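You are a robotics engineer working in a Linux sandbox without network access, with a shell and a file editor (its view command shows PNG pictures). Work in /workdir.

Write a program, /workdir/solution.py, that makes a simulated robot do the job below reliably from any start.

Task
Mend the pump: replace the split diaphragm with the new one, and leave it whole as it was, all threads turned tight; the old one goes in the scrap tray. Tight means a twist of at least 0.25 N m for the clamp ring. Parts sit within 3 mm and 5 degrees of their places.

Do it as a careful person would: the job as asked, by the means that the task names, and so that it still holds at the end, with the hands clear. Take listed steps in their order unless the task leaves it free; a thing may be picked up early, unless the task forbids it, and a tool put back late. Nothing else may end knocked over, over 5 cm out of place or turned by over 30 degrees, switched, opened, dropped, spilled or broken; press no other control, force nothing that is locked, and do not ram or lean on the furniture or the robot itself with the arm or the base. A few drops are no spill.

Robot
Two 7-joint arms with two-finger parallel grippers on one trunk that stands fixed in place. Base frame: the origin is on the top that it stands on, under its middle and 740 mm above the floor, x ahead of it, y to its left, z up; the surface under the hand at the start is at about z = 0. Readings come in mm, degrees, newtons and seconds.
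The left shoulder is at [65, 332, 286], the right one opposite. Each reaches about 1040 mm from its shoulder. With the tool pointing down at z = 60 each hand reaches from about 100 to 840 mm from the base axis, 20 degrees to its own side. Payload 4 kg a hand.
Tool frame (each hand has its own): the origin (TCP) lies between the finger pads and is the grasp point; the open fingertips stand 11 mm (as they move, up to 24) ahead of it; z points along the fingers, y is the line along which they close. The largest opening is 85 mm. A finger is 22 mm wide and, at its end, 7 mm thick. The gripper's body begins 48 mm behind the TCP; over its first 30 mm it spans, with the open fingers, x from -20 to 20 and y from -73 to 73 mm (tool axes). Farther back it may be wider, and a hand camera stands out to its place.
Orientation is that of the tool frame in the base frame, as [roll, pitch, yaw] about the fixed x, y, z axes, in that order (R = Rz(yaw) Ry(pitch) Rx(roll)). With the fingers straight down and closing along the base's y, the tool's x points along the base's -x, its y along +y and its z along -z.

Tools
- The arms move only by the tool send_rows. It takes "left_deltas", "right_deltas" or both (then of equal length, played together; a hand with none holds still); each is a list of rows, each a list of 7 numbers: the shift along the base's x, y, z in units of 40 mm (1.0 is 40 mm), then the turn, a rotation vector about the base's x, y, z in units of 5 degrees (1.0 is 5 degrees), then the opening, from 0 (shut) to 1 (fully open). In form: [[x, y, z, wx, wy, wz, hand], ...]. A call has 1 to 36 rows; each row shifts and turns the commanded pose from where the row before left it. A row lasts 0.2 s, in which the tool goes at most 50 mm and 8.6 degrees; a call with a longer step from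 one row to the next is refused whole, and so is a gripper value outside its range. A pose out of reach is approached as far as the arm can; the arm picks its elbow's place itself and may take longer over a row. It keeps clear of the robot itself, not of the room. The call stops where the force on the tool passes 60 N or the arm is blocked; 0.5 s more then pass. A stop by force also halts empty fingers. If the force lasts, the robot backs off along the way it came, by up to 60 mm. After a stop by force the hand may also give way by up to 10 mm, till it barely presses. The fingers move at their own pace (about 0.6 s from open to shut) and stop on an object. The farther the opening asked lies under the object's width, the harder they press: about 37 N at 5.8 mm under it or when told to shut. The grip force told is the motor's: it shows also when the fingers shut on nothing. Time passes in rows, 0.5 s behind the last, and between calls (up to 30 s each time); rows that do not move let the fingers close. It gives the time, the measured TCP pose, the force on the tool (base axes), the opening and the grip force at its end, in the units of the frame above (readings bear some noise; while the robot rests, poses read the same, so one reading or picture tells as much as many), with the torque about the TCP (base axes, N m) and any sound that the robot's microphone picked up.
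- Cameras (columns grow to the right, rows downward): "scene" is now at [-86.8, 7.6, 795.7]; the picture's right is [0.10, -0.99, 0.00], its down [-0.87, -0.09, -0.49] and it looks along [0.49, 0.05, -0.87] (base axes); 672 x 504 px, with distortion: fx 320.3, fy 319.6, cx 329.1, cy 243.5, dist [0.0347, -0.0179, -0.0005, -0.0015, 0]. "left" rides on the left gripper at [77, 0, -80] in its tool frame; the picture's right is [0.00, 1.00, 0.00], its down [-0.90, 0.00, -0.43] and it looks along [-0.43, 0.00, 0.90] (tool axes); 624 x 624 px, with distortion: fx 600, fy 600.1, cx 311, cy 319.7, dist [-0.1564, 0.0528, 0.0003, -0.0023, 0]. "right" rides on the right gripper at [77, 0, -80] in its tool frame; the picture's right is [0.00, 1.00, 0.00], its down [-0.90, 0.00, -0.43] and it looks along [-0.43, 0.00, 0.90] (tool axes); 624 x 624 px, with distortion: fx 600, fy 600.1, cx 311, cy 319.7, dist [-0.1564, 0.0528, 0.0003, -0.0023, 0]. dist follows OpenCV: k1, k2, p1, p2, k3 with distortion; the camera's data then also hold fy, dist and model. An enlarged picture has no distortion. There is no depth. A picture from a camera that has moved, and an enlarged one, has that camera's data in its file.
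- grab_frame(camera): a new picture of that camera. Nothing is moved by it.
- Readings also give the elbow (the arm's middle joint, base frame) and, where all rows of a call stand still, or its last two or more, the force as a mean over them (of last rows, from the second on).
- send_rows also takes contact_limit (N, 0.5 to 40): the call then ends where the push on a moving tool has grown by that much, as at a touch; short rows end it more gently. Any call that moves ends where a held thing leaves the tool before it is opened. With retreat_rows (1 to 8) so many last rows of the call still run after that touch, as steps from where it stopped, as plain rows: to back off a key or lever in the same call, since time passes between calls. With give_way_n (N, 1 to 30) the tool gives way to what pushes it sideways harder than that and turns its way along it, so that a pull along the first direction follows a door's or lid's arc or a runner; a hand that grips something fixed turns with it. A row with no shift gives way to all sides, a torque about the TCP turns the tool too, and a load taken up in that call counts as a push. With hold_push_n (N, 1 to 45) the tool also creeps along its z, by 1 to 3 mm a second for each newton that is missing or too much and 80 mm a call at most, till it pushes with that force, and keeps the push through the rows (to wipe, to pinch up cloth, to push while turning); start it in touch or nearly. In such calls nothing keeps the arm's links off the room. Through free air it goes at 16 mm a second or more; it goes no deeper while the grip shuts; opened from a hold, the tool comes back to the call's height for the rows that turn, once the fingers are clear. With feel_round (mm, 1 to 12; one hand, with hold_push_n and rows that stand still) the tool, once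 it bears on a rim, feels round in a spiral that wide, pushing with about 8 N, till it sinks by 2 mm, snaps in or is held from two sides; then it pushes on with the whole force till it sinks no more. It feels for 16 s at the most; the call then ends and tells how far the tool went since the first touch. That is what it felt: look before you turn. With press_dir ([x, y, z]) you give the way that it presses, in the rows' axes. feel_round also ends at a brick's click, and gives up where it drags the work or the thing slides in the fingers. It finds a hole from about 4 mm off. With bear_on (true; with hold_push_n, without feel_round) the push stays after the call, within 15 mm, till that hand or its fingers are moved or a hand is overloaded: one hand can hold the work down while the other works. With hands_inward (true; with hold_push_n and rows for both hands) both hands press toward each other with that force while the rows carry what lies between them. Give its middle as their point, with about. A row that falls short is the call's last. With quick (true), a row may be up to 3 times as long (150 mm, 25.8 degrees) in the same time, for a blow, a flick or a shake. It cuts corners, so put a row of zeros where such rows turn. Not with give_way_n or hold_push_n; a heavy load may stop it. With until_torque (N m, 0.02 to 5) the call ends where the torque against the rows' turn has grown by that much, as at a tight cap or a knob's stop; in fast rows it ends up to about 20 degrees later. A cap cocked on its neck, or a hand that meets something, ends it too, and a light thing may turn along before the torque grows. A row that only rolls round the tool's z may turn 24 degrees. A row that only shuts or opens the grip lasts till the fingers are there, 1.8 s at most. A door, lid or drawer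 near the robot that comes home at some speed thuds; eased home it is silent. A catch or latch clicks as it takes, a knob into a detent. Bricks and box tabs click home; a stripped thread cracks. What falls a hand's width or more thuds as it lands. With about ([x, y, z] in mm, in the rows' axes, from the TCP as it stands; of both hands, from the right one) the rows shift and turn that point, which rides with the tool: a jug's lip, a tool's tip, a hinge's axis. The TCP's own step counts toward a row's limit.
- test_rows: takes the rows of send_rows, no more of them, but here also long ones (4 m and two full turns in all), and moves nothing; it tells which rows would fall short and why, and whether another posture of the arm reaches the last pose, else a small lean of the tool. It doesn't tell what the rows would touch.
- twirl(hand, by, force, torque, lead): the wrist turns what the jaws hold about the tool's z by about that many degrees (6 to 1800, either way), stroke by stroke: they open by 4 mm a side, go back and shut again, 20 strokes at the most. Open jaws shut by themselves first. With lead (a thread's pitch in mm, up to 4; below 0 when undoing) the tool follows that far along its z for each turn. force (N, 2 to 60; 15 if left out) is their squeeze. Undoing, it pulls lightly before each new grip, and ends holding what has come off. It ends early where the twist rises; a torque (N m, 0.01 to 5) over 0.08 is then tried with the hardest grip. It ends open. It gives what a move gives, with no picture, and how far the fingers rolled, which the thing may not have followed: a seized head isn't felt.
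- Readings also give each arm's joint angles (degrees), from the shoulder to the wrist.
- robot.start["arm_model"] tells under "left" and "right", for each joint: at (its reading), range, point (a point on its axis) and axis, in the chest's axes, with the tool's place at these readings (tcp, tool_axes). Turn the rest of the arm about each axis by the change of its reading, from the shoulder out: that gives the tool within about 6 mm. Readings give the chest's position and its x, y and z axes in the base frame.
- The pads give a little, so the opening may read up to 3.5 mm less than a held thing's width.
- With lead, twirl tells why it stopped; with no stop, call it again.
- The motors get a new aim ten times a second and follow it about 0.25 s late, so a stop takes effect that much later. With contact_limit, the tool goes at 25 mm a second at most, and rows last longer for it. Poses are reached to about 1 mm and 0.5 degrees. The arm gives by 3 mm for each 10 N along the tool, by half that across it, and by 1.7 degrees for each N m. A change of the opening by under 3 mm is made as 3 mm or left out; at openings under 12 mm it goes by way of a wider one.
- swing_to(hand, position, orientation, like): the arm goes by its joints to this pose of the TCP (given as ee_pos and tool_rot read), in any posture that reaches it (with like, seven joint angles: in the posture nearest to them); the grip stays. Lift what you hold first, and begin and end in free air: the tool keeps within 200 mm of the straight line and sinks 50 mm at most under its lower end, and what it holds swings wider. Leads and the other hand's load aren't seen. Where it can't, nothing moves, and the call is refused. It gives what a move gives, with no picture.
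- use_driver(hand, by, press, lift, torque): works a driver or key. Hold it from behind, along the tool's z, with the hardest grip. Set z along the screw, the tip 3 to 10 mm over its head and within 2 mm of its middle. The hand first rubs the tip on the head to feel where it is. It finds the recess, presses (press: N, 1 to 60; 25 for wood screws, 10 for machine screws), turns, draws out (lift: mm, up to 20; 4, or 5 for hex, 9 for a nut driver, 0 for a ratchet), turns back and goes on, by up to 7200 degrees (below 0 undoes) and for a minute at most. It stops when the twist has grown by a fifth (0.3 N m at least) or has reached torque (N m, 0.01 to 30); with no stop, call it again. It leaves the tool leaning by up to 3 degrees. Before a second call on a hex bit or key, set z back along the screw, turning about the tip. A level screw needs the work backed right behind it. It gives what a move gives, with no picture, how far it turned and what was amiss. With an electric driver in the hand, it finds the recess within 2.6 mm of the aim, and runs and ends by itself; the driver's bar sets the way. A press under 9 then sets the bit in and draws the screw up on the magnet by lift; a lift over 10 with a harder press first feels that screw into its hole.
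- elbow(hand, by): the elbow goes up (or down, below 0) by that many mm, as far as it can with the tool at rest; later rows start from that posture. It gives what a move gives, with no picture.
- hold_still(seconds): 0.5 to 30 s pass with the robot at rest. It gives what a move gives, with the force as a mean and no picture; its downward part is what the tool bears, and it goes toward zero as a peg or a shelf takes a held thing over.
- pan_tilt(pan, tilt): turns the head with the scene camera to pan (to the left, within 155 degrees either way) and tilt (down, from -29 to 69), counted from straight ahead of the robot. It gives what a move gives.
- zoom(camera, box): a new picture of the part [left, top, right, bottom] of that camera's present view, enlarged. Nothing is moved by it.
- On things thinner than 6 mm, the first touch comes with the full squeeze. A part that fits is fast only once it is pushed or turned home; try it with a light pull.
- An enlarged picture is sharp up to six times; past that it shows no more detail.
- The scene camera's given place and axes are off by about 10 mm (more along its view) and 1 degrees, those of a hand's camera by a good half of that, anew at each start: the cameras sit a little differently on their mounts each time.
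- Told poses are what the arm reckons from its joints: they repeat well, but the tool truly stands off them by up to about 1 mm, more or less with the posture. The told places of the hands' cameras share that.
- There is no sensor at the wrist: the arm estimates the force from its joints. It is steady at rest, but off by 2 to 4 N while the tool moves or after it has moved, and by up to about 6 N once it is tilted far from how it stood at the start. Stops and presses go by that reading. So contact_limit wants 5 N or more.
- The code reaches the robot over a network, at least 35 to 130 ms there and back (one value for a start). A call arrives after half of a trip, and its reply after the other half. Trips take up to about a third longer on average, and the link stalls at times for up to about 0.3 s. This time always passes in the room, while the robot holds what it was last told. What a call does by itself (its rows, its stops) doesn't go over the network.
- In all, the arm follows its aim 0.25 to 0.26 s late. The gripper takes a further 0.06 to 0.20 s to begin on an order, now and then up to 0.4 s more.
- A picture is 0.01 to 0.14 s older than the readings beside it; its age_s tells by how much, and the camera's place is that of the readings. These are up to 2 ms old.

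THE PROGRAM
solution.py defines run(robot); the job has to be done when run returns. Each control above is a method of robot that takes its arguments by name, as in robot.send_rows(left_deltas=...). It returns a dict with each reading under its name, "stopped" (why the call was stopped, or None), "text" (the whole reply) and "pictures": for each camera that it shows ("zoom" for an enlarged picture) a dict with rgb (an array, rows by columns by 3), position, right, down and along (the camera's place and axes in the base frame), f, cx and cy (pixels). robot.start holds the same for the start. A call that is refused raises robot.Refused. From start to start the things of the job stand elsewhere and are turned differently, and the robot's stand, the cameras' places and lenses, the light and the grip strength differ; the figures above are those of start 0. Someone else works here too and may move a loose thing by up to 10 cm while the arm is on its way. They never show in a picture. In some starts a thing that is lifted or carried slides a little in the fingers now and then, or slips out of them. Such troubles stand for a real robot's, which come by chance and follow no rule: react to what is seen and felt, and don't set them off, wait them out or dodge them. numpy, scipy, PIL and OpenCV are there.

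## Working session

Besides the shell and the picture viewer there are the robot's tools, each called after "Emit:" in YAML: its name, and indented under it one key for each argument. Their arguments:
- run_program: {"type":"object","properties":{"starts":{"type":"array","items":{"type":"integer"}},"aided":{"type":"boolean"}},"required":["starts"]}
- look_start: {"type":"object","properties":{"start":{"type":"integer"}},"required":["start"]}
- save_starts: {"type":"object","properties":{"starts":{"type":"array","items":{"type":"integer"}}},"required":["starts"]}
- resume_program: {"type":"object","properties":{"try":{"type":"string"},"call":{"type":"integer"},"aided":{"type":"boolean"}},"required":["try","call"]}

Start 0 reads:
clock: 0.0
left_ee_pos: [321.8, 328.5, 399.3]
left_tool_rot: [180.0, 0.0, 180.0]
left_ft_force: [0.1, -0.1, 0.0]
left_moment: [0.02, 0.0, 0.0]
left_finger_gap: 85.3
left_grasp_force: 0.0
left_joint angles: [69.4, -16.1, 50.7, 97.4, 12.4, 93.0, 160.8]
left_elbow: [27.9, 437.9, 691.0]
right_ee_pos: [376.0, -3.3, 300.6]
right_tool_rot: [179.9, -0.1, -179.9]
right_ft_force: [0.0, 0.0, 0.0]
right_moment: [0.0, 0.0, 0.0]
right_finger_gap: 85.3
right_grasp_force: 0.2
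right_joint angles: [44.7, 20.6, -1.5, 82.1, 0.4, 77.2, 133.9]
right_elbow: [169.1, -230.1, 679.9]
chest position: [-0.0, 0.0, 285.7]
chest axes: [[1.0, 0.0, 0.0], [0.0, 1.0, 0.0], [0.0, 0.0, 1.0]]
head pan, tilt: [5.9, 60.4]
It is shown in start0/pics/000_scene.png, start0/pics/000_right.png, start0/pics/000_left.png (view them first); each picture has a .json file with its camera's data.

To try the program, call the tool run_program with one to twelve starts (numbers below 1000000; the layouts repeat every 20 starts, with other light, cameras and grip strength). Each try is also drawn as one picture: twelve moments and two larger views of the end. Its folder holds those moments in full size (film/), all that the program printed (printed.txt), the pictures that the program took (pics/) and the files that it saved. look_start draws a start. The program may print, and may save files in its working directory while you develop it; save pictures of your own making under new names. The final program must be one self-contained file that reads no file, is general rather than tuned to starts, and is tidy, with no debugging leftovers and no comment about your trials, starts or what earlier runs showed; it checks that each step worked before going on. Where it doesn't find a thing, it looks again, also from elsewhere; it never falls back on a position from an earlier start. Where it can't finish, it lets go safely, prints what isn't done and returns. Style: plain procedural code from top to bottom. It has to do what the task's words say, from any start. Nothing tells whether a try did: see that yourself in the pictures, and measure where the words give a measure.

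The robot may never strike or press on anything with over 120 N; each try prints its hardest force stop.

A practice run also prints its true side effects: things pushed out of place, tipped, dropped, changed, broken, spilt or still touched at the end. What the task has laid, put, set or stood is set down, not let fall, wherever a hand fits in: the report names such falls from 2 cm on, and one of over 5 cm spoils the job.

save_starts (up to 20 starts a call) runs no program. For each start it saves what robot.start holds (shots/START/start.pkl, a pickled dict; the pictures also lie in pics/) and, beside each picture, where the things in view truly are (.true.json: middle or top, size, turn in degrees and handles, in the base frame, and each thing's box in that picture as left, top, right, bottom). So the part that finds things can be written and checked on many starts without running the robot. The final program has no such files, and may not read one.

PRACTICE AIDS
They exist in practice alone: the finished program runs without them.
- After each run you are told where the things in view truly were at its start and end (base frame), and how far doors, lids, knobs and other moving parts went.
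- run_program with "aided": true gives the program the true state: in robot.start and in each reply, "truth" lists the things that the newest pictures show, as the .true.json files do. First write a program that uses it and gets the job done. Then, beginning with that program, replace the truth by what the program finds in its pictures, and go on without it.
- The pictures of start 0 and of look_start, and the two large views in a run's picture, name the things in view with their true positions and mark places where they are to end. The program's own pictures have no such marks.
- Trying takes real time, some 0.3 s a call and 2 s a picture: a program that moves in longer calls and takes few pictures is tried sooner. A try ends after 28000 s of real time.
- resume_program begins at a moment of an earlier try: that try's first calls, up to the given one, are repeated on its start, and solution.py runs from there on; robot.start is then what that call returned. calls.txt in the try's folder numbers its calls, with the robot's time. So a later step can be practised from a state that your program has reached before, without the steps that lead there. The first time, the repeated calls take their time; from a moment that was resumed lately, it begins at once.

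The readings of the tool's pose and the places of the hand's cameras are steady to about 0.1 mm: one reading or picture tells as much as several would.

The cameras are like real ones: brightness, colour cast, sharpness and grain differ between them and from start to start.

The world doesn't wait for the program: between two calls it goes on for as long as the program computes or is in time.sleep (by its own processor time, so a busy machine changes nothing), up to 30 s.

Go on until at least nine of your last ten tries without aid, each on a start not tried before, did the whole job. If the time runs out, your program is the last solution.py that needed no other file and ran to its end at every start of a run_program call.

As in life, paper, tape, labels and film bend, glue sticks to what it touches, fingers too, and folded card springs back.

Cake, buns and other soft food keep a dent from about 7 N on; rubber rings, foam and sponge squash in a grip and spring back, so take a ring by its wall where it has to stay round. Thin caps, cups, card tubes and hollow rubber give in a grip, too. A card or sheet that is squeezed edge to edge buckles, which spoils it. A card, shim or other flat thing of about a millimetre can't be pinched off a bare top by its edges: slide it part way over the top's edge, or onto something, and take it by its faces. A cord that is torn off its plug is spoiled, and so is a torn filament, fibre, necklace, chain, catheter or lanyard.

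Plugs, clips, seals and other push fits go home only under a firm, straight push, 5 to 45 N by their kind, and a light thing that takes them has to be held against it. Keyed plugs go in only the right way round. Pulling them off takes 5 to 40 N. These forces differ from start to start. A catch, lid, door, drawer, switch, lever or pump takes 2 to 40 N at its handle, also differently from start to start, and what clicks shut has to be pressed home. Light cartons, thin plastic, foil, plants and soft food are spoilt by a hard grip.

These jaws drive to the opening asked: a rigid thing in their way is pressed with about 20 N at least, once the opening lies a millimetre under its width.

```bash
cd /workdir; ls -laR . | head -50; cat start0/pics/*.json; nproc; free -g; python3 -c "import cv2, numpy, scipy; print(cv2.__version__, numpy.__version__, scipy.__version__)"
```

```text
.:
total 16
drwxr-xr-x  4 agent agent 4096 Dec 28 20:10 .
drwxr-xr-x 22 root  root  4096 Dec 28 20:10 ..
drwxr-xr-x  2 agent agent 4096 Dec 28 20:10 pics
drwxr-xr-x  3 agent agent 4096 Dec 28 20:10 start0

./pics:
total 8
drwxr-xr-x 2 agent agent 4096 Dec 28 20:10 .
drwxr-xr-x 4 agent agent 4096 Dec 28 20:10 ..

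./start0:
total 12
drwxr-xr-x 3 agent agent 4096 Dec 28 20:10 .
drwxr-xr-x 4 agent agent 4096 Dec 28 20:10 ..
drwxr-xr-x 2 agent agent 4096 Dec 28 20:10 pics

./start0/pics:
total 1416
drwxr-xr-x 2 agent agent   4096 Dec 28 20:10 .
drwxr-xr-x 3 agent agent   4096 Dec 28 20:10 ..
-rw-r--r-- 1 agent agent    269 Jan  1  1970 000_left.json
-rw-r--r-- 1 agent agent 404326 Jan  1  1970 000_left.png
-rw-r--r-- 1 agent agent    270 Jan  1  1970 000_right.json
-rw-r--r-- 1 agent agent 590201 Jan  1  1970 000_right.png
-rw-r--r-- 1 agent agent    273 Jan  1  1970 000_scene.json
-rw-r--r-- 1 agent agent 426178 Jan  1  1970 000_scene.png
{"position": [244.9, 329.2, 480.1], "right": [-0.0003, 1.0, 0.0007], "down": [0.9028, -0.0, 0.4301], "along": [0.4301, 0.0008, -0.9028], "f": 600.0, "cx": 311.0, "cy": 319.7, "fy": 600.1, "dist": [-0.1564, 0.0528, 0.0003, -0.0023, 0], "model": "radial", "age_s": 0.056}{"position": [299.3, -3.5, 379.8], "right": [-0.0024, 1.0, 0.0016], "down": [0.9029, 0.0015, 0.4299], "along": [0.4299, 0.0024, -0.9029], "f": 600.0, "cx": 311.0, "cy": 319.7, "fy": 600.1, "dist": [-0.1564, 0.0528, 0.0003, -0.0023, 0], "model": "radial", "age_s": 0.024}{"position": [-86.8, 7.6, 795.7], "right": [0.1032, -0.9947, 0.0], "down": [-0.8651, -0.0898, -0.4935], "along": [0.4909, 0.0509, -0.8698], "f": 320.3, "cx": 329.1, "cy": 243.5, "fy": 319.6, "dist": [0.0347, -0.0179, -0.0005, -0.0015, 0], "model": "radial", "age_s": 0.029}2
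               total        used        free      shared  buff/cache   available
Mem:               3           0           3           0           0           3
Swap:              0           0           0
4.12.0 2.3.5 1.16.1
```

View /workdir/start0/pics/000_scene.png

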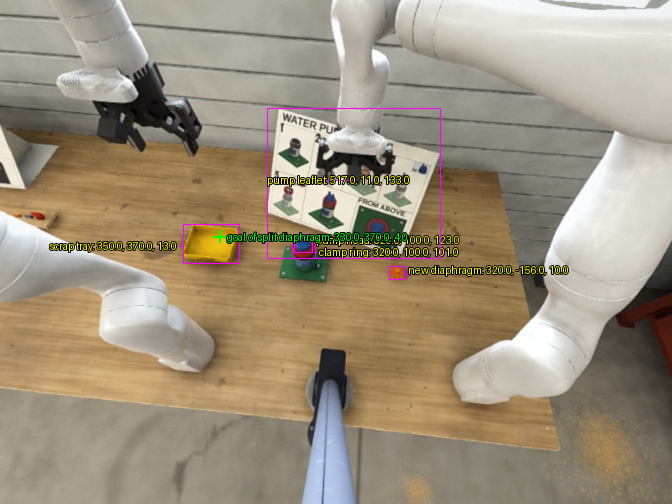

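View /workdir/start0/pics/000_right.png

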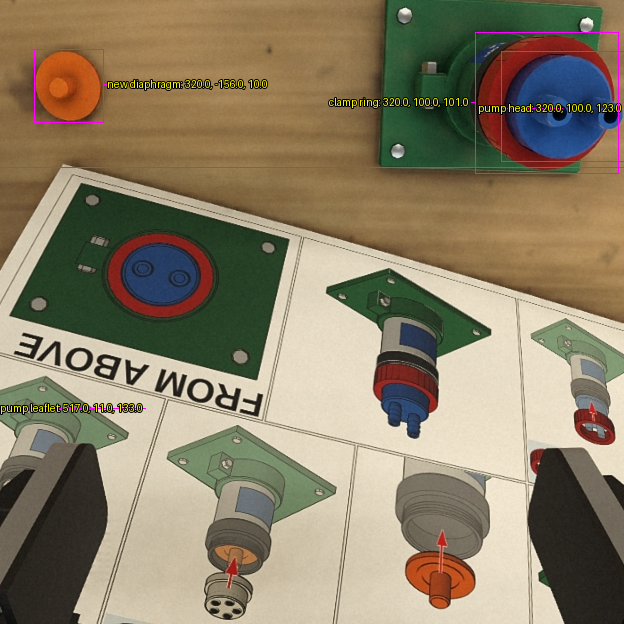

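View /workdir/start0/pics/000_left.png

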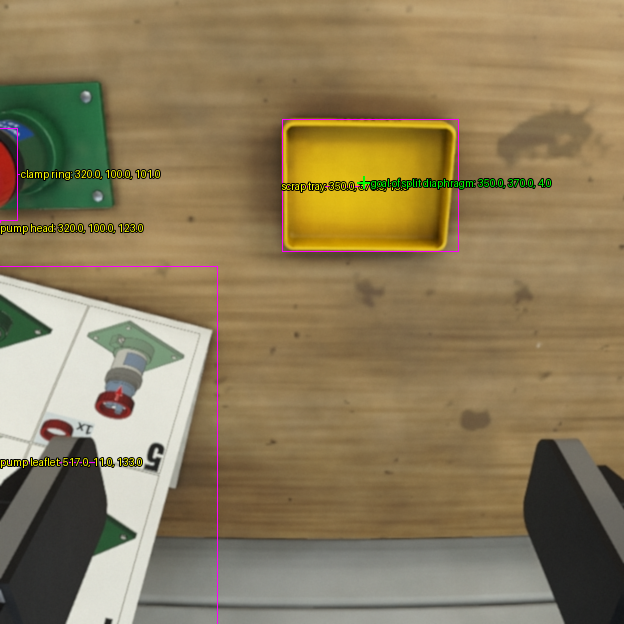

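Emit:
save_starts:
  starts: [0,1,2,3,4,5,6,7,8,9,10,11,12,13,14,15,16,17,18,19]

```text
shots/0: start.pkl, pics/000_scene.true.json, pics/000_right.true.json, pics/000_left.true.json
shots/1: start.pkl, pics/000_scene.true.json, pics/000_right.true.json, pics/000_left.true.json
shots/2: start.pkl, pics/000_scene.true.json, pics/000_right.true.json, pics/000_left.true.json
shots/3: start.pkl, pics/000_scene.true.json, pics/000_right.true.json, pics/000_left.true.json
shots/4: start.pkl, pics/000_scene.true.json, pics/000_right.true.json, pics/000_left.true.json
shots/5: start.pkl, pics/000_scene.true.json, pics/000_right.true.json, pics/000_left.true.json
shots/6: start.pkl, pics/000_scene.true.json, pics/000_right.true.json, pics/000_left.true.json
shots/7: start.pkl, pics/000_scene.true.json, pics/000_right.true.json, pics/000_left.true.json
shots/8: start.pkl, pics/000_scene.true.json, pics/000_right.true.json, pics/000_left.true.json
shots/9: start.pkl, pics/000_scene.true.json, pics/000_right.true.json, pics/000_left.true.json
shots/10: start.pkl, pics/000_scene.true.json, pics/000_right.true.json, pics/000_left.true.json
shots/11: start.pkl, pics/000_scene.true.json, pics/000_right.true.json, pics/000_left.true.json
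shots/12: start.pkl, pics/000_scene.true.json, pics/000_right.true.json, pics/000_left.true.json
shots/13: start.pkl, pics/000_scene.true.json, pics/000_right.true.json, pics/000_left.true.json
shots/14: start.pkl, pics/000_scene.true.json, pics/000_right.true.json, pics/000_left.true.json
shots/15: start.pkl, pics/000_scene.true.json, pics/000_right.true.json, pics/000_left.true.json
shots/16: start.pkl, pics/000_scene.true.json, pics/000_right.true.json, pics/000_left.true.json
shots/17: start.pkl, pics/000_scene.true.json, pics/000_right.true.json, pics/000_left.true.json
shots/18: start.pkl, pics/000_scene.true.json, pics/000_right.true.json, pics/000_left.true.json
shots/19: start.pkl, pics/000_scene.true.json, pics/000_right.true.json, pics/000_left.true.json
```

```bash
cd /workdir; ls -R shots/0; cat shots/0/pics/000_scene.true.json; echo; python3 -c "
import pickle, json
s=pickle.load(open('shots/0/start.pkl','rb'))
for k,v in s.items():
    if k=='pictures':
        for c,p in v.items(): print(c,{a:(b.shape if a=='rgb' else b) for a,b in p.items()})
    else: print(k, ':', v)
"
```

```text
shots/0:
pics
start.pkl

shots/0/pics:
000_left.json
000_left.png
000_left.true.json
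000_right.json
000_right.png
000_right.true.json
000_scene.json
000_scene.png
000_scene.true.json
{"time_s": 0.0, "things": [{"name": "new diaphragm", "centre": [320.0, -156.0, 10.0], "size": [41.0, 41.0, 20.0], "yaw": -177.0, "tilt": 0, "foot_top_z": [0.0, 20.0], "box": [389, 266, 404, 279]}, {"name": "pump head", "centre": [320.0, 100.0, 123.0], "size": [49.0, 49.0, 46.0], "yaw": -90.0, "tilt": 0, "foot_top_z": [100.0, 146.0], "box": [294, 234, 312, 252]}, {"name": "clamp ring", "centre": [320.0, 100.0, 101.0], "size": [58.0, 58.0, 18.0], "yaw": -90.0, "tilt": 0, "foot_top_z": [92.0, 110.0], "box": [292, 235, 315, 258]}, {"name": "scrap tray inside", "top": [350.0, 370.0, 4.0], "size": [120.0, 90.0], "yaw": -90.0}, {"name": "pump leaflet", "centre": [517.0, 11.0, 133.0], "size": [420.0, 193.0, 265.0], "yaw": -106.0, "tilt": 0, "foot_top_z": [0.0, 265.0], "box": [267, 108, 440, 258]}, {"name": "scrap tray", "centre": [350.0, 370.0, 13.0], "size": [130.0, 100.0, 26.0], "yaw": -90.0, "tilt": 0, "foot_top_z": [0.0, 26.0], "box": [183, 224, 239, 263]}]}
stopped : None
text : clock: 0.0
left_ee_pos: [321.8, 328.5, 399.3]
left_tool_rot: [180.0, 0.0, 180.0]
left_ft_force: [0.1, -0.1, 0.0]
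left_moment: [0.02, 0.0, 0.0]
left_finger_gap: 85.3
left_grasp_force: 0.0
left_joint angles: [69.4, -16.1, 50.7, 97.4, 12.4, 93.0, 160.8]
left_elbow: [27.9, 437.9, 691.0]
right_ee_pos: [376.0, -3.3, 300.6]
right_tool_rot: [179.9, -0.1, -179.9]
right_ft_force: [0.0, 0.0, 0.0]
right_moment: [0.0, 0.0, 0.0]
right_finger_gap: 85.3
right_grasp_force: 0.2
right_joint angles: [44.7, 20.6, -1.5, 82.1, 0.4, 77.2, 133.9]
right_elbow: [169.1, -230.1, 679.9]
chest position: [-0.0, 0.0, 285.7]
chest axes: [[1.0, 0.0, 0.0], [0.0, 1.0, 0.0], [0.0, 0.0, 1.0]]
head pan, tilt: [5.9, 60.4]
clock : 0.0
left_ee_pos : [321.8, 328.5, 399.3]
left_tool_rot : [180.0, 0.0, 180.0]
left_ft_force : [0.1, -0.1, 0.0]
left_moment : [0.02, 0.0, 0.0]
left_finger_gap : 85.3
left_grasp_force : 0.0
left_joint angles : [69.4, -16.1, 50.7, 97.4, 12.4, 93.0, 160.8]
left_elbow : [27.9, 437.9, 691.0]
right_ee_pos : [376.0, -3.3, 300.6]
right_tool_rot : [179.9, -0.1, -179.9]
right_ft_force : [0.0, 0.0, 0.0]
right_moment : [0.0, 0.0, 0.0]
right_finger_gap : 85.3
right_grasp_force : 0.2
right_joint angles : [44.7, 20.6, -1.5, 82.1, 0.4, 77.2, 133.9]
right_elbow : [169.1, -230.1, 679.9]
chest position : [-0.0, 0.0, 285.7]
chest axes : [[1.0, 0.0, 0.0], [0.0, 1.0, 0.0], [0.0, 0.0, 1.0]]
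head pan, tilt : [5.9, 60.4]
scene {'position': array([-86.8,   7.6, 795.7]), 'right': array([ 0.1032, -0.9947,  0.    ]), 'down': array([-0.8651, -0.0898, -0.4935]), 'along': array([ 0.4909,  0.0509, -0.8698]), 'f': 320.3, 'cx': 329.1, 'cy': 243.5, 'fy': 319.6, 'dist': array([ 0.0347, -0.0179, -0.0005, -0.0015,  0.    ]), 'model': 'radial', 'age_s': 0.029, 'rgb': (504, 672, 3)}
right {'position': array([299.3,  -3.5, 379.8]), 'right': array([-0.0024,  1.    ,  0.0016]), 'down': array([0.9029, 0.0015, 0.4299]), 'along': array([ 0.4299,  0.0024, -0.9029]), 'f': 600.0, 'cx': 311.0, 'cy': 319.7, 'fy': 600.1, 'dist': array([-0.1564,  0.0528,  0.0003, -0.0023,  0.    ]), 'model': 'radial', 'age_s': 0.024, 'rgb': (624, 624, 3)}
left {'position': array([244.9, 329.2, 480.1]), 'right': array([-3.e-04,  1.e+00,  7.e-04]), 'down': array([ 0.9028, -0.    ,  0.4301]), 'along': array([ 4.301e-01,  8.000e-04, -9.028e-01]), 'f': 600.0, 'cx': 311.0, 'cy': 319.7, 'fy': 600.1, 'dist': array([-0.1564,  0.0528,  0.0003, -0.0023,  0.    ]), 'model': 'radial', 'age_s': 0.056, 'rgb': (624, 624, 3)}
arm_model : {'left': {'at': [69.44, -16.11, 50.73, 97.37, 12.43, 92.97, 160.85], 'range': [[-175.0, 175.0], [-126.0, 126.0], [-175.0, 175.0], [2.0, 145.0], [-175.0, 175.0], [-117.0, 117.0], [-175.0, 175.0]], 'point': [[60.0, 330.0, -128.3], [65.0, 331.9, 0.0], [50.5, 388.8, 202.2], [27.9, 437.6, 405.6], [222.4, 363.3, 417.6], [322.2, 328.3, 423.0], [322.0, 328.2, 255.6]], 'axis': [[0.0, 0.0, -1.0], [0.9363, 0.3512, 0.0], [-0.0974, 0.2598, 0.9607], [0.3315, 0.9187, -0.2148], [0.9431, -0.3285, 0.051], [0.3289, 0.9444, 0.0001], [-0.0007, 0.0004, -1.0]], 'slides': [False, False, False, False, False, False, False], 'tcp': [321.9, 328.3, 113.5], 'tool_axes': [[-1.0, 0.0008, 0.0007], [0.0008, 1.0, 0.0004],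 [-0.0007, 0.0004, -1.0]]}, 'right': {'at': [44.72, 20.64, -1.47, 82.14, 0.44, 77.21, 133.87], 'range': [[-175.0, 175.0], [-126.0, 126.0], [-175.0, 175.0], [2.0, 145.0], [-175.0, 175.0], [-117.0, 117.0], [-175.0, 175.0]], 'point': [[60.0, -330.0, -128.3], [63.8, -333.8, 0.0], [121.0, -286.2, 196.9], [169.1, -229.5, 393.8], [305.1, -78.4, 347.8], [376.5, -3.7, 324.3], [376.2, -3.4, 156.9]], 'axis': [[0.0, 0.0, 1.0], [-0.7037, 0.7105, 0.0], [-0.2505, -0.2481, -0.9358], [-0.7205, 0.6934, 0.009], [-0.6748, -0.7041, 0.2212], [-0.7217, 0.6922, 0.0015], [0.001, -0.0011, 1.0]], 'slides': [False, False, False, False, False, False, False], 'tcp': [376.1, -3.2, 14.8], 'tool_axes': [[-1.0, -0.0012, 0.001], [-0.0012, 1.0, 0.0011], [-0.001, 0.0011, -1.0]]}}
```

```bash
cd /workdir; python3 -c "
import pickle, json
for i in range(20):
    s=pickle.load(open(f'shots/{i}/start.pkl','rb'))
    print(i, s['left_ee_pos'], s['right_ee_pos'], s['right_tool_rot'], s['pictures']['scene']['position'])
    seen={}
    for c in ['scene','left','right']:
        t=json.load(open(f'shots/{i}/pics/000_{c}.true.json'))
        t=t if isinstance(t,list) else t.get('things',t)
        for o in t:
            seen[o['name']]=o
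    for n,o in seen.items(): print('   ',{k:v for k,v in o.items() if k not in('box',)})
" | head -170
```

```text
0 [321.8, 328.5, 399.3] [376.0, -3.3, 300.6] [179.9, -0.1, -179.9] [-86.8   7.6 795.7]
    {'name': 'new diaphragm', 'centre': [320.0, -156.0, 10.0], 'size': [41.0, 41.0, 20.0], 'yaw': -177.0, 'tilt': 0, 'foot_top_z': [0.0, 20.0]}
    {'name': 'pump head', 'centre': [320.0, 100.0, 123.0], 'size': [49.0, 49.0, 46.0], 'yaw': -90.0, 'tilt': 0, 'foot_top_z': [100.0, 146.0]}
    {'name': 'clamp ring', 'centre': [320.0, 100.0, 101.0], 'size': [58.0, 58.0, 18.0], 'yaw': -90.0, 'tilt': 0, 'foot_top_z': [92.0, 110.0]}
    {'name': 'scrap tray inside', 'top': [350.0, 370.0, 4.0], 'size': [120.0, 90.0], 'yaw': -90.0}
    {'name': 'pump leaflet', 'centre': [517.0, 11.0, 133.0], 'size': [420.0, 193.0, 265.0], 'yaw': -106.0, 'tilt': 0, 'foot_top_z': [0.0, 265.0]}
    {'name': 'scrap tray', 'centre': [350.0, 370.0, 13.0], 'size': [130.0, 100.0, 26.0], 'yaw': -90.0, 'tilt': 0, 'foot_top_z': [0.0, 26.0]}
1 [453.3, -81.1, 334.2] [399.9, -483.4, 417.7] [-179.9, 0.0, 179.7] [-90.9 -28.2 796.7]
    {'name': 'new diaphragm', 'centre': [537.0, -424.0, 10.0], 'size': [41.0, 41.0, 20.0], 'yaw': 16.0, 'tilt': 0, 'foot_top_z': [0.0, 20.0]}
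    {'name': 'pump head', 'centre': [403.0, -233.0, 123.0], 'size': [49.0, 49.0, 46.0], 'yaw': -45.0, 'tilt': 0, 'foot_top_z': [100.0, 146.0]}
    {'name': 'clamp ring', 'centre': [403.0, -233.0, 101.0], 'size': [58.0, 58.0, 18.0], 'yaw': -45.0, 'tilt': 0, 'foot_top_z': [92.0, 110.0]}
    {'name': 'scrap tray inside', 'top': [233.0, -21.0, 4.0], 'size': [120.0, 90.0], 'yaw': -45.0}
    {'name': 'pump leaflet', 'centre': [500.0, -30.0, 133.0], 'size': [420.0, 193.0, 265.0], 'yaw': -40.0, 'tilt': 0, 'foot_top_z': [0.0, 265.0]}
    {'name': 'scrap tray', 'centre': [233.0, -21.0, 13.0], 'size': [130.0, 100.0, 26.0], 'yaw': -45.0, 'tilt': 0, 'foot_top_z': [0.0, 26.0]}
2 [459.3, -20.2, 361.8] [405.6, -478.4, 382.2] [-180.0, -0.1, -180.0] [-87.2 -37.4 804.2]
    {'name': 'new diaphragm', 'centre': [488.0, -369.0, 10.0], 'size': [41.0, 41.0, 20.0], 'yaw': -27.0, 'tilt': 0, 'foot_top_z': [0.0, 20.0]}
    {'name': 'pump head', 'centre': [332.0, -233.0, 123.0], 'size': [49.0, 49.0, 46.0], 'yaw': -45.0, 'tilt': 0, 'foot_top_z': [100.0, 146.0]}
    {'name': 'clamp ring', 'centre': [332.0, -233.0, 101.0], 'size': [58.0, 58.0, 18.0], 'yaw': -45.0, 'tilt': 0, 'foot_top_z': [92.0, 110.0]}
    {'name': 'scrap tray inside', 'top': [163.0, -21.0, 4.0], 'size': [120.0, 90.0], 'yaw': -45.0}
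    {'name': 'pump leaflet', 'centre': [558.0, -123.0, 133.0], 'size': [420.0, 193.0, 265.0], 'yaw': -43.0, 'tilt': 0, 'foot_top_z': [0.0, 265.0]}
3 [459.9, -6.9, 379.0] [398.0, -483.9, 411.8] [-180.0, -0.1, 179.9] [-83.6  18.4 792.6]
    {'name': 'new diaphragm', 'centre': [142.0, -170.0, 10.0], 'size': [41.0, 41.0, 20.0], 'yaw': 120.0, 'tilt': 0, 'foot_top_z': [0.0, 20.0]}
    {'name': 'pump head', 'centre': [270.0, -150.0, 123.0], 'size': [49.0, 49.0, 46.0], 'yaw': -90.0, 'tilt': 0, 'foot_top_z': [100.0, 146.0]}
    {'name': 'clamp ring', 'centre': [270.0, -150.0, 101.0], 'size': [58.0, 58.0, 18.0], 'yaw': -90.0, 'tilt': 0, 'foot_top_z': [92.0, 110.0]}
    {'name': 'scrap tray inside', 'top': [300.0, 120.0, 4.0], 'size': [120.0, 90.0], 'yaw': -90.0}
    {'name': 'pump leaflet', 'centre': [500.0, -229.0, 133.0], 'size': [420.0, 193.0, 265.0], 'yaw': -98.0, 'tilt': 0, 'foot_top_z': [0.0, 265.0]}
    {'name': 'scrap tray', 'centre': [300.0, 120.0, 13.0], 'size': [130.0, 100.0, 26.0], 'yaw': -90.0, 'tilt': 0, 'foot_top_z': [0.0, 26.0]}
4 [452.7, -81.5, 335.8] [164.0, -656.9, 411.9] [-180.0, 0.1, -179.9] [-94.3 -45.1 801.9]
    {'name': 'new diaphragm', 'centre': [257.0, -627.0, 10.0], 'size': [41.0, 41.0, 20.0], 'yaw': 109.0, 'tilt': 0, 'foot_top_z': [0.0, 20.0]}
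    {'name': 'pump head', 'centre': [220.0, -500.0, 123.0], 'size': [49.0, 49.0, 46.0], 'yaw': -90.0, 'tilt': 0, 'foot_top_z': [100.0, 146.0]}
    {'name': 'clamp ring', 'centre': [220.0, -500.0, 101.0], 'size': [58.0, 58.0, 18.0], 'yaw': -90.0, 'tilt': 0, 'foot_top_z': [92.0, 110.0]}
    {'name': 'scrap tray inside', 'top': [250.0, -230.0, 4.0], 'size': [120.0, 90.0], 'yaw': -90.0}
    {'name': 'scrap tray', 'centre': [250.0, -230.0, 13.0], 'size': [130.0, 100.0, 26.0], 'yaw': -90.0, 'tilt': 0, 'foot_top_z': [0.0, 26.0]}
5 [543.7, 13.4, 347.7] [383.7, -438.7, 324.7] [-180.0, 0.1, -180.0] [-89.7  -4.2 785.5]
    {'name': 'new diaphragm', 'centre': [389.0, -280.0, 10.0], 'size': [41.0, 41.0, 20.0], 'yaw': -83.0, 'tilt': 0, 'foot_top_z': [0.0, 20.0]}
    {'name': 'pump head', 'centre': [332.0, -163.0, 123.0], 'size': [49.0, 49.0, 46.0], 'yaw': -45.0, 'tilt': 0, 'foot_top_z': [100.0, 146.0]}
    {'name': 'clamp ring', 'centre': [332.0, -163.0, 101.0], 'size': [58.0, 58.0, 18.0], 'yaw': -45.0, 'tilt': 0, 'foot_top_z': [92.0, 110.0]}
    {'name': 'scrap tray inside', 'top': [163.0, 49.0, 4.0], 'size': [120.0, 90.0], 'yaw': -45.0}
    {'name': 'pump leaflet', 'centre': [595.0, -69.0, 133.0], 'size': [420.0, 193.0, 265.0], 'yaw': -60.0, 'tilt': 0, 'foot_top_z': [0.0, 265.0]}
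6 [398.6, 535.8, 351.9] [372.0, 54.3, 301.1] [-180.0, 0.0, -179.8] [-98.7  46.8 799.2]
    {'name': 'new diaphragm', 'centre': [627.0, 425.0, 10.0], 'size': [41.0, 41.0, 20.0], 'yaw': 64.0, 'tilt': 0, 'foot_top_z': [0.0, 20.0]}
    {'name': 'pump head', 'centre': [481.0, 509.0, 123.0], 'size': [49.0, 49.0, 46.0], 'yaw': 45.0, 'tilt': 0, 'foot_top_z': [100.0, 146.0]}
    {'name': 'clamp ring', 'centre': [481.0, 509.0, 101.0], 'size': [58.0, 58.0, 18.0], 'yaw': 45.0, 'tilt': 0, 'foot_top_z': [92.0, 110.0]}
    {'name': 'scrap tray inside', 'top': [269.0, 339.0, 4.0], 'size': [120.0, 90.0], 'yaw': 45.0}
    {'name': 'pump leaflet', 'centre': [405.0, 688.0, 133.0], 'size': [420.0, 193.0, 265.0], 'yaw': 48.0, 'tilt': 0, 'foot_top_z': [0.0, 265.0]}
    {'name': 'scrap tray', 'centre': [269.0, 339.0, 13.0], 'size': [130.0, 100.0, 26.0], 'yaw': 45.0, 'tilt': 0, 'foot_top_z': [0.0, 26.0]}
7 [452.5, -81.3, 338.6] [357.1, -453.4, 414.9] [-179.9, 0.0, 179.7] [-87.5  -2.2 794.8]
    {'name': 'new diaphragm', 'centre': [398.0, -155.0, 10.0], 'size': [41.0, 41.0, 20.0], 'yaw': -89.0, 'tilt': 0, 'foot_top_z': [0.0, 20.0]}
    {'name': 'pump head', 'centre': [438.0, -269.0, 123.0], 'size': [49.0, 49.0, 46.0], 'yaw': -45.0, 'tilt': 0, 'foot_top_z': [100.0, 146.0]}
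    {'name': 'clamp ring', 'centre': [438.0, -269.0, 101.0], 'size': [58.0, 58.0, 18.0], 'yaw': -45.0, 'tilt': 0, 'foot_top_z': [92.0, 110.0]}
    {'name': 'scrap tray inside', 'top': [269.0, -57.0, 4.0], 'size': [120.0, 90.0], 'yaw': -45.0}
    {'name': 'pump leaflet', 'centre': [619.0, -82.0, 133.0], 'size': [420.0, 193.0, 265.0], 'yaw': -50.0, 'tilt': 0, 'foot_top_z': [0.0, 265.0]}
    {'name': 'scrap tray', 'centre': [269.0, -57.0, 13.0], 'size': [130.0, 100.0, 26.0], 'yaw': -45.0, 'tilt': 0, 'foot_top_z': [0.0, 26.0]}
8 [543.2, 19.1, 327.3] [364.7, -279.5, 377.4] [-179.9, 0.0, -179.9] [-89.7  24.1 796.4]
    {'name': 'new diaphragm', 'centre': [408.0, -165.0, 10.0], 'size': [41.0, 41.0, 20.0], 'yaw': -68.0, 'tilt': 0, 'foot_top_z': [0.0, 20.0]}
    {'name': 'pump head', 'centre': [270.0, -150.0, 123.0], 'size': [49.0, 49.0, 46.0], 'yaw': -90.0, 'tilt': 0, 'foot_top_z': [100.0, 146.0]}
    {'name': 'clamp ring', 'centre': [270.0, -150.0, 101.0], 'size': [58.0, 58.0, 18.0], 'yaw': -90.0, 'tilt': 0, 'foot_top_z': [92.0, 110.0]}
    {'name': 'scrap tray inside', 'top': [300.0, 120.0, 4.0], 'size': [120.0, 90.0], 'yaw': -90.0}
    {'name': 'pump leaflet', 'centre': [568.0, -210.0, 133.0], 'size': [420.0, 193.0, 265.0], 'yaw': -88.0, 'tilt': 0, 'foot_top_z': [0.0, 265.0]}
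    {'name': 'scrap tray', 'centre': [300.0, 120.0, 13.0], 'size': [130.0, 100.0, 26.0], 'yaw': -90.0, 'tilt': 0, 'foot_top_z': [0.0, 26.0]}
9 [543.3, 7.4, 324.7] [454.0, -441.4, 362.5] [-179.9, 0.0, -179.9] [-99.4  -9.3 785.9]
    {'name': 'new diaphragm', 'centre': [136.0, -181.0, 10.0], 'size': [41.0, 41.0, 20.0], 'yaw': 61.0, 'tilt': 0, 'foot_top_z': [0.0, 20.0]}
    {'name': 'pump head', 'centre': [270.0, -150.0, 123.0], 'size': [49.0, 49.0, 46.0], 'yaw': -90.0, 'tilt': 0, 'foot_top_z': [100.0, 146.0]}
    {'name': 'clamp ring', 'centre': [270.0, -150.0, 101.0], 'size': [58.0, 58.0, 18.0], 'yaw': -90.0, 'tilt': 0, 'foot_top_z': [92.0, 110.0]}
    {'name': 'scrap tray inside', 'top': [300.0, 120.0, 4.0], 'size': [120.0, 90.0], 'yaw': -90.0}
    {'name': 'pump leaflet', 'centre': [519.0, -46.0, 133.0], 'size': [420.0, 193.0, 265.0], 'yaw': -79.0, 'tilt': 0, 'foot_top_z': [0.0, 265.0]}
    {'name': 'scrap tray', 'centre': [300.0, 120.0, 13.0], 'size': [130.0, 100.0, 26.0], 'yaw': -90.0, 'tilt': 0, 'foot_top_z': [0.0, 26.0]}
10 [343.7, 304.8, 367.8] [375.7, -20.8, 346.4] [179.9, 0.0, 180.0] [-86.7   7.4 795.7]
    {'name': 'new diaphragm', 'centre': [240.0, -89.0, 10.0], 'size': [41.0, 41.0, 20.0], 'yaw': 113.0, 'tilt': 0, 'foot_top_z': [0.0, 20.0]}
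    {'name': 'pump head', 'centre': [270.0, 50.0, 123.0], 'size': [49.0, 49.0, 46.0], 'yaw': -90.0, 'tilt': 0, 'foot_top_z': [100.0, 146.0]}
    {'name': 'clamp ring', 'centre': [270.0, 50.0, 101.0], 'size': [58.0, 58.0, 18.0], 'yaw': -90.0, 'tilt': 0, 'foot_top_z': [92.0, 110.0]}
    {'name': 'scrap tray inside', 'top': [300.0, 320.0, 4.0], 'size': [120.0, 90.0], 'yaw': -90.0}
    {'name': 'pump leaflet', 'centre': [498.0, 152.0, 133.0], 'size': [420.0, 193.0, 265.0], 'yaw': -83.0, 'tilt': 0, 'foot_top_z': [0.0, 265.0]}
    {'name': 'scrap tray', 'centre': [300.0, 320.0, 13.0], 'size': [130.0, 100.0, 26.0], 'yaw': -90.0, 'tilt': 0, 'foot_top_z': [0.0, 26.0]}
11 [456.7, 57.9, 383.8] [293.2, -235.5, 415.5] [-180.0, 0.0, -180.0] [-92.8 -12.8 791.2]
    {'name': 'new diaphragm', 'centre': [286.0, -243.0, 10.0], 'size': [41.0, 41.0, 20.0], 'yaw': 57.0, 'tilt': 0, 'foot_top_z': [0.0, 20.0]}
    {'name': 'pump head', 'centre': [220.0, -100.0, 123.0], 'size': [49.0, 49.0, 46.0], 'yaw': -90.0, 'tilt': 0, 'foot_top_z': [100.0, 146.0]}
    {'name': 'clamp ring', 'centre': [220.0, -100.0, 101.0], 'size': [58.0, 58.0, 18.0], 'yaw': -90.0, 'tilt': 0, 'foot_top_z': [92.0, 110.0]}
    {'name': 'scrap tray inside', 'top': [250.0, 170.0, 4.0], 'size': [120.0, 90.0], 'yaw': -90.0}
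    {'name': 'pump leaflet', 'centre': [471.0, 3.0, 133.0], 'size': [420.0, 193.0, 265.0], 'yaw': -77.0, 'tilt': 0, 'foot_top_z': [0.0, 265.0]}
    {'name': 'scrap tray', 'centre': [250.0, 170.0, 13.0], 'size': [130.0, 100.0, 26.0], 'yaw': -90.0, 'tilt': 0, 'foot_top_z': [0.0, 26.0]}
12 [399.8, 230.0, 356.9] [349.5, -139.4, 402.7] [180.0, -0.1, -180.0] [-100.7   15.6  785.9]
    {'name': 'new diaphragm', 'centre': [216.0, -127.0, 10.0], 'size': [41.0, 41.0, 20.0], 'yaw': 44.0, 'tilt': 0, 'foot_top_z': [0.0, 20.0]}
    {'name': 'pump head', 'centre': [220.0, 0.0, 123.0], 'size': [49.0, 49.0, 46.0], 'yaw': -90.0, 'tilt': 0, 'foot_top_z': [100.0, 146.0]}
    {'name': 'clamp ring', 'centre': [220.0, 0.0, 101.0], 'size': [58.0, 58.0, 18.0], 'yaw': -90.0, 'tilt': 0, 'foot_top_z': [92.0, 110.0]}
    {'name': 'scrap tray inside', 'top': [250.0, 270.0, 4.0], 'size': [120.0, 90.0], 'yaw': -90.0}
    {'name': 'pump leaflet', 'centre': [494.0, -37.0, 133.0], 'size': [420.0, 193.0, 265.0], 'yaw': -93.0, 'tilt': 0, 'foot_top_z': [0.0, 265.0]}
    {'name': 'scrap tray', 'centre': [250.0, 270.0, 13.0], 'size': [130.0, 100.0, 26.0], 'yaw': -90.0, 'tilt': 0, 'foot_top_z': [0.0, 26.0]}
13 [369.7, -72.3, 376.8] [368.8, -399.3, 325.2] [-179.9, 0.0, -179.9] [-110.2  -36.   785.9]
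    {'name': 'new diaphragm', 'centre': [370.0, -355.0, 10.0], 'size': [41.0, 41.0, 20.0], 'yaw': 75.0, 'tilt': 0, 'foot_top_z': [0.0, 20.0]}
    {'name': 'pump head', 'centre': [368.0, -198.0, 123.0], 'size': [49.0, 49.0, 46.0], 'yaw': -45.0, 'tilt': 0, 'foot_top_z': [100.0, 146.0]}
    {'name': 'clamp ring', 'centre': [368.0, -198.0, 101.0], 'size': [58.0, 58.0, 18.0], 'yaw': -45.0, 'tilt': 0, 'foot_top_z': [92.0, 110.0]}
    {'name': 'scrap tray inside', 'top': [198.0, 14.0, 4.0], 'size': [120.0, 90.0], 'yaw': -45.0}
    {'name': 'pump leaflet', 'centre': [534.0, -135.0, 133.0], 'size': [420.0, 193.0, 265.0], 'yaw': -45.0, 'tilt': 0, 'foot_top_z': [0.0, 265.0]}
    {'name': 'scrap tray', 'centre': [198.0, 14.0, 13.0], 'size': [130.0, 100.0, 26.0], 'yaw': -45.0, 'tilt': 0, 'foot_top_z': [0.0, 26.0]}
14 [542.3, 20.7, 340.3] [430.8, -455.5, 340.5] [-180.0, 0.0, -180.0] [-90.5 -10.3 792.8]
    {'name': 'new diaphragm', 'centre': [350.0, -284.0, 10.0], 'size': [41.0, 41.0, 20.0], 'yaw': 42.0, 'tilt': 0, 'foot_top_z': [0.0, 20.0]}
    {'name': 'pump head', 'centre': [270.0, -150.0, 123.0], 'size': [49.0, 49.0, 46.0], 'yaw': -90.0, 'tilt': 0, 'foot_top_z': [100.0, 146.0]}
    {'name': 'clamp ring', 'centre': [270.0, -150.0, 101.0], 'size': [58.0, 58.0, 18.0], 'yaw': -90.0, 'tilt': 0, 'foot_top_z': [92.0, 110.0]}
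    {'name': 'scrap tray inside', 'top': [300.0, 120.0, 4.0], 'size': [120.0, 90.0], 'yaw': -90.0}
    {'name': 'pump leaflet', 'centre': [530.0, -26.0, 133.0], 'size': [420.0, 193.0, 265.0], 'yaw': -96.0, 'tilt': 0, 'foot_top_z': [0.0, 265.0]}
    {'name': 'scrap tray', 'centre': [300.0, 120.0, 13.0], 'size': [130.0, 100.0, 26.0], 'yaw': -90.0, 'tilt': 0, 'foot_top_z': [0.0, 26.0]}
15 [543.0, -16.8, 331.0] [409.0, -585.7, 336.0] [-180.0, 0.0, 180.0] [-105.1  -38.1  789.9]
    {'name': 'new diaphragm', 'centre': [266.0, -322.0, 10.0], 'size': [41.0, 41.0, 20.0], 'yaw': 105.0, 'tilt': 0, 'foot_top_z': [0.0, 20.0]}
    {'name': 'pump head', 'centre': [368.0, -269.0, 123.0], 'size': [49.0, 49.0, 46.0], 'yaw': -45.0, 'tilt': 0, 'foot_top_z': [100.0, 146.0]}
    {'name': 'clamp ring', 'centre': [368.0, -269.0, 101.0], 'size': [58.0, 58.0, 18.0], 'yaw': -45.0, 'tilt': 0, 'foot_top_z': [92.0, 110.0]}
    {'name': 'scrap tray inside', 'top': [198.0, -57.0, 4.0], 'size': [120.0, 90.0], 'yaw': -45.0}
    {'name': 'pump leaflet', 'centre': [535.0, -168.0, 133.0], 'size': [420.0, 193.0, 265.0], 'yaw': -58.0, 'tilt': 0, 'foot_top_z': [0.0, 265.0]}
16 [459.3, -18.7, 372.0] [403.8, -479.8, 339.9] [180.0, 0.1, -180.0] [-87.6 -19.6 797.1]
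    {'name': 'new diaphragm', 'centre': [430.0, -425.0, 10.0], 'size': [41.0, 41.0, 20.0], 'yaw': -30.0, 'tilt': 0, 'foot_top_z': [0.0, 20.0]}
    {'name': 'pump head', 'centre': [438.0, -269.0, 123.0], 'size': [49.0, 49.0, 46.0], 'yaw': -45.0, 'tilt': 0, 'foot_top_z': [100.0, 146.0]}
    {'name': 'clamp ring', 'centre': [438.0, -269.0, 101.0], 'size': [58.0, 58.0, 18.0], 'yaw': -45.0, 'tilt': 0, 'foot_top_z': [92.0, 110.0]}
    {'name': 'scrap tray inside', 'top': [269.0, -57.0, 4.0], 'size': [120.0, 90.0], 'yaw': -45.0}
    {'name': 'pump leaflet', 'centre': [574.0, -53.0, 133.0], 'size': [420.0, 193.0, 265.0], 'yaw': -43.0, 'tilt': 0, 'foot_top_z': [0.0, 265.0]}
    {'name': 'scrap tray', 'centre': [269.0, -57.0, 13.0], 'size': [130.0, 100.0, 26.0], 'yaw': -45.0, 'tilt': 0, 'foot_top_z': [0.0, 26.0]}
17 [369.9, 68.9, 394.2] [331.8, -318.7, 391.4] [-180.0, 0.0, 180.0] [-100.7   15.8  785.9]
    {'name': 'new diaphragm', 'centre': [274.0, -25.0, 10.0], 'size': [41.0, 41.0, 20.0], 'yaw': 134.0, 'tilt': 0, 'foot_top_z': [0.0, 20.0]}
    {'name': 'pump head', 'centre': [270.0, -150.0, 123.0], 'size': [49.0, 49.0, 46.0], 'yaw': -90.0, 'tilt': 0, 'foot_top_z': [100.0, 146.0]}
    {'name': 'clamp ring', 'centre': [270.0, -150.0, 101.0], 'size': [58.0, 58.0, 18.0], 'yaw': -90.0, 'tilt': 0, 'foot_top_z': [92.0, 110.0]}
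    {'name': 'scrap tray inside', 'top': [300.0, 120.0, 4.0], 'size': [120.0, 90.0], 'yaw': -90.0}
    {'name': 'pump leaflet', 'centre': [544.0, -43.0, 133.0], 'size': [420.0, 193.0, 265.0], 'yaw': -89.0, 'tilt': 0, 'foot_top_z': [0.0, 265.0]}
    {'name': 'scrap tray', 'centre': [300.0, 120.0, 13.0], 'size': [130.0, 100.0, 26.0], 'yaw': -90.0, 'tilt': 0, 'foot_top_z': [0.0, 26.0]}
18 [542.6, -32.2, 333.6] [439.3, -447.1, 336.5] [-180.0, 0.1, 180.0] [-99.9  12.5 785.9]
    {'name': 'new diaphragm', 'centre': [421.0, -221.0, 10.0], 'size': [41.0, 41.0, 20.0], 'yaw': 50.0, 'tilt': 0, 'foot_top_z': [0.0, 20.0]}
    {'name': 'pump head', 'centre': [332.0, -163.0, 123.0], 'size': [49.0, 49.0, 46.0], 'yaw': -45.0, 'tilt': 0, 'foot_top_z': [100.0, 146.0]}
    {'name': 'clamp ring', 'centre': [332.0, -163.0, 101.0], 'size': [58.0, 58.0, 18.0], 'yaw': -45.0, 'tilt': 0, 'foot_top_z': [92.0, 110.0]}
    {'name': 'scrap tray inside', 'top': [163.0, 49.0, 4.0], 'size': [120.0, 90.0], 'yaw': -45.0}
    {'name': 'pump leaflet', 'centre': [552.0, -65.0, 133.0], 'size': [420.0, 193.0, 265.0], 'yaw': -49.0, 'tilt': 0, 'foot_top_z': [0.0, 265.0]}
19 [543.2, 28.1, 353.8] [342.5, -307.8, 358.2] [-179.8, 0.0, -179.9] [-91.2  35.4 799.4]
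    {'name': 'new diaphragm', 'centre': [336.0, -155.0, 10.0], 'size': [41.0, 41.0, 20.0], 'yaw': -42.0, 'tilt': 0, 'foot_top_z': [0.0, 20.0]}
    {'name': 'pump head', 'centre': [220.0, -100.0, 123.0], 'size': [49.0, 49.0, 46.0], 'yaw': -90.0, 'tilt': 0, 'foot_top_z': [100.0, 146.0]}
    {'name': 'clamp ring', 'centre': [220.0, -100.0, 101.0], 'size': [58.0, 58.0, 18.0], 'yaw': -90.0, 'tilt': 0, 'foot_top_z': [92.0, 110.0]}
    {'name': 'scrap tray inside', 'top': [250.0, 170.0, 4.0], 'size': [120.0, 90.0], 'yaw': -90.0}
    {'name': 'pump leaflet', 'centre': [500.0, 18.0, 133.0], 'size': [420.0, 193.0, 265.0], 'yaw': -92.0, 'tilt': 0, 'foot_top_z': [0.0, 265.0]}
```

```bash
cd /workdir; mkdir -p v; python3 -c "
import pickle, cv2, numpy as np
for part in range(2):
    ims=[]
    for i in range(part*10,part*10+10):
        s=pickle.load(open(f'shots/{i}/start.pkl','rb'))
        im=s['pictures']['scene']['rgb'][:,:,::-1].copy()
        cv2.putText(im,str(i),(10,40),0,1.2,(0,0,255),2)
        ims.append(im)
    ims+= [np.zeros_like(ims[0])]*2
    cv2.imwrite(f'v/scenes{part}.png',np.vstack([np.hstack(ims[k*3:k*3+3]) for k in range(4)]))
"
```

```text
(no output)
```

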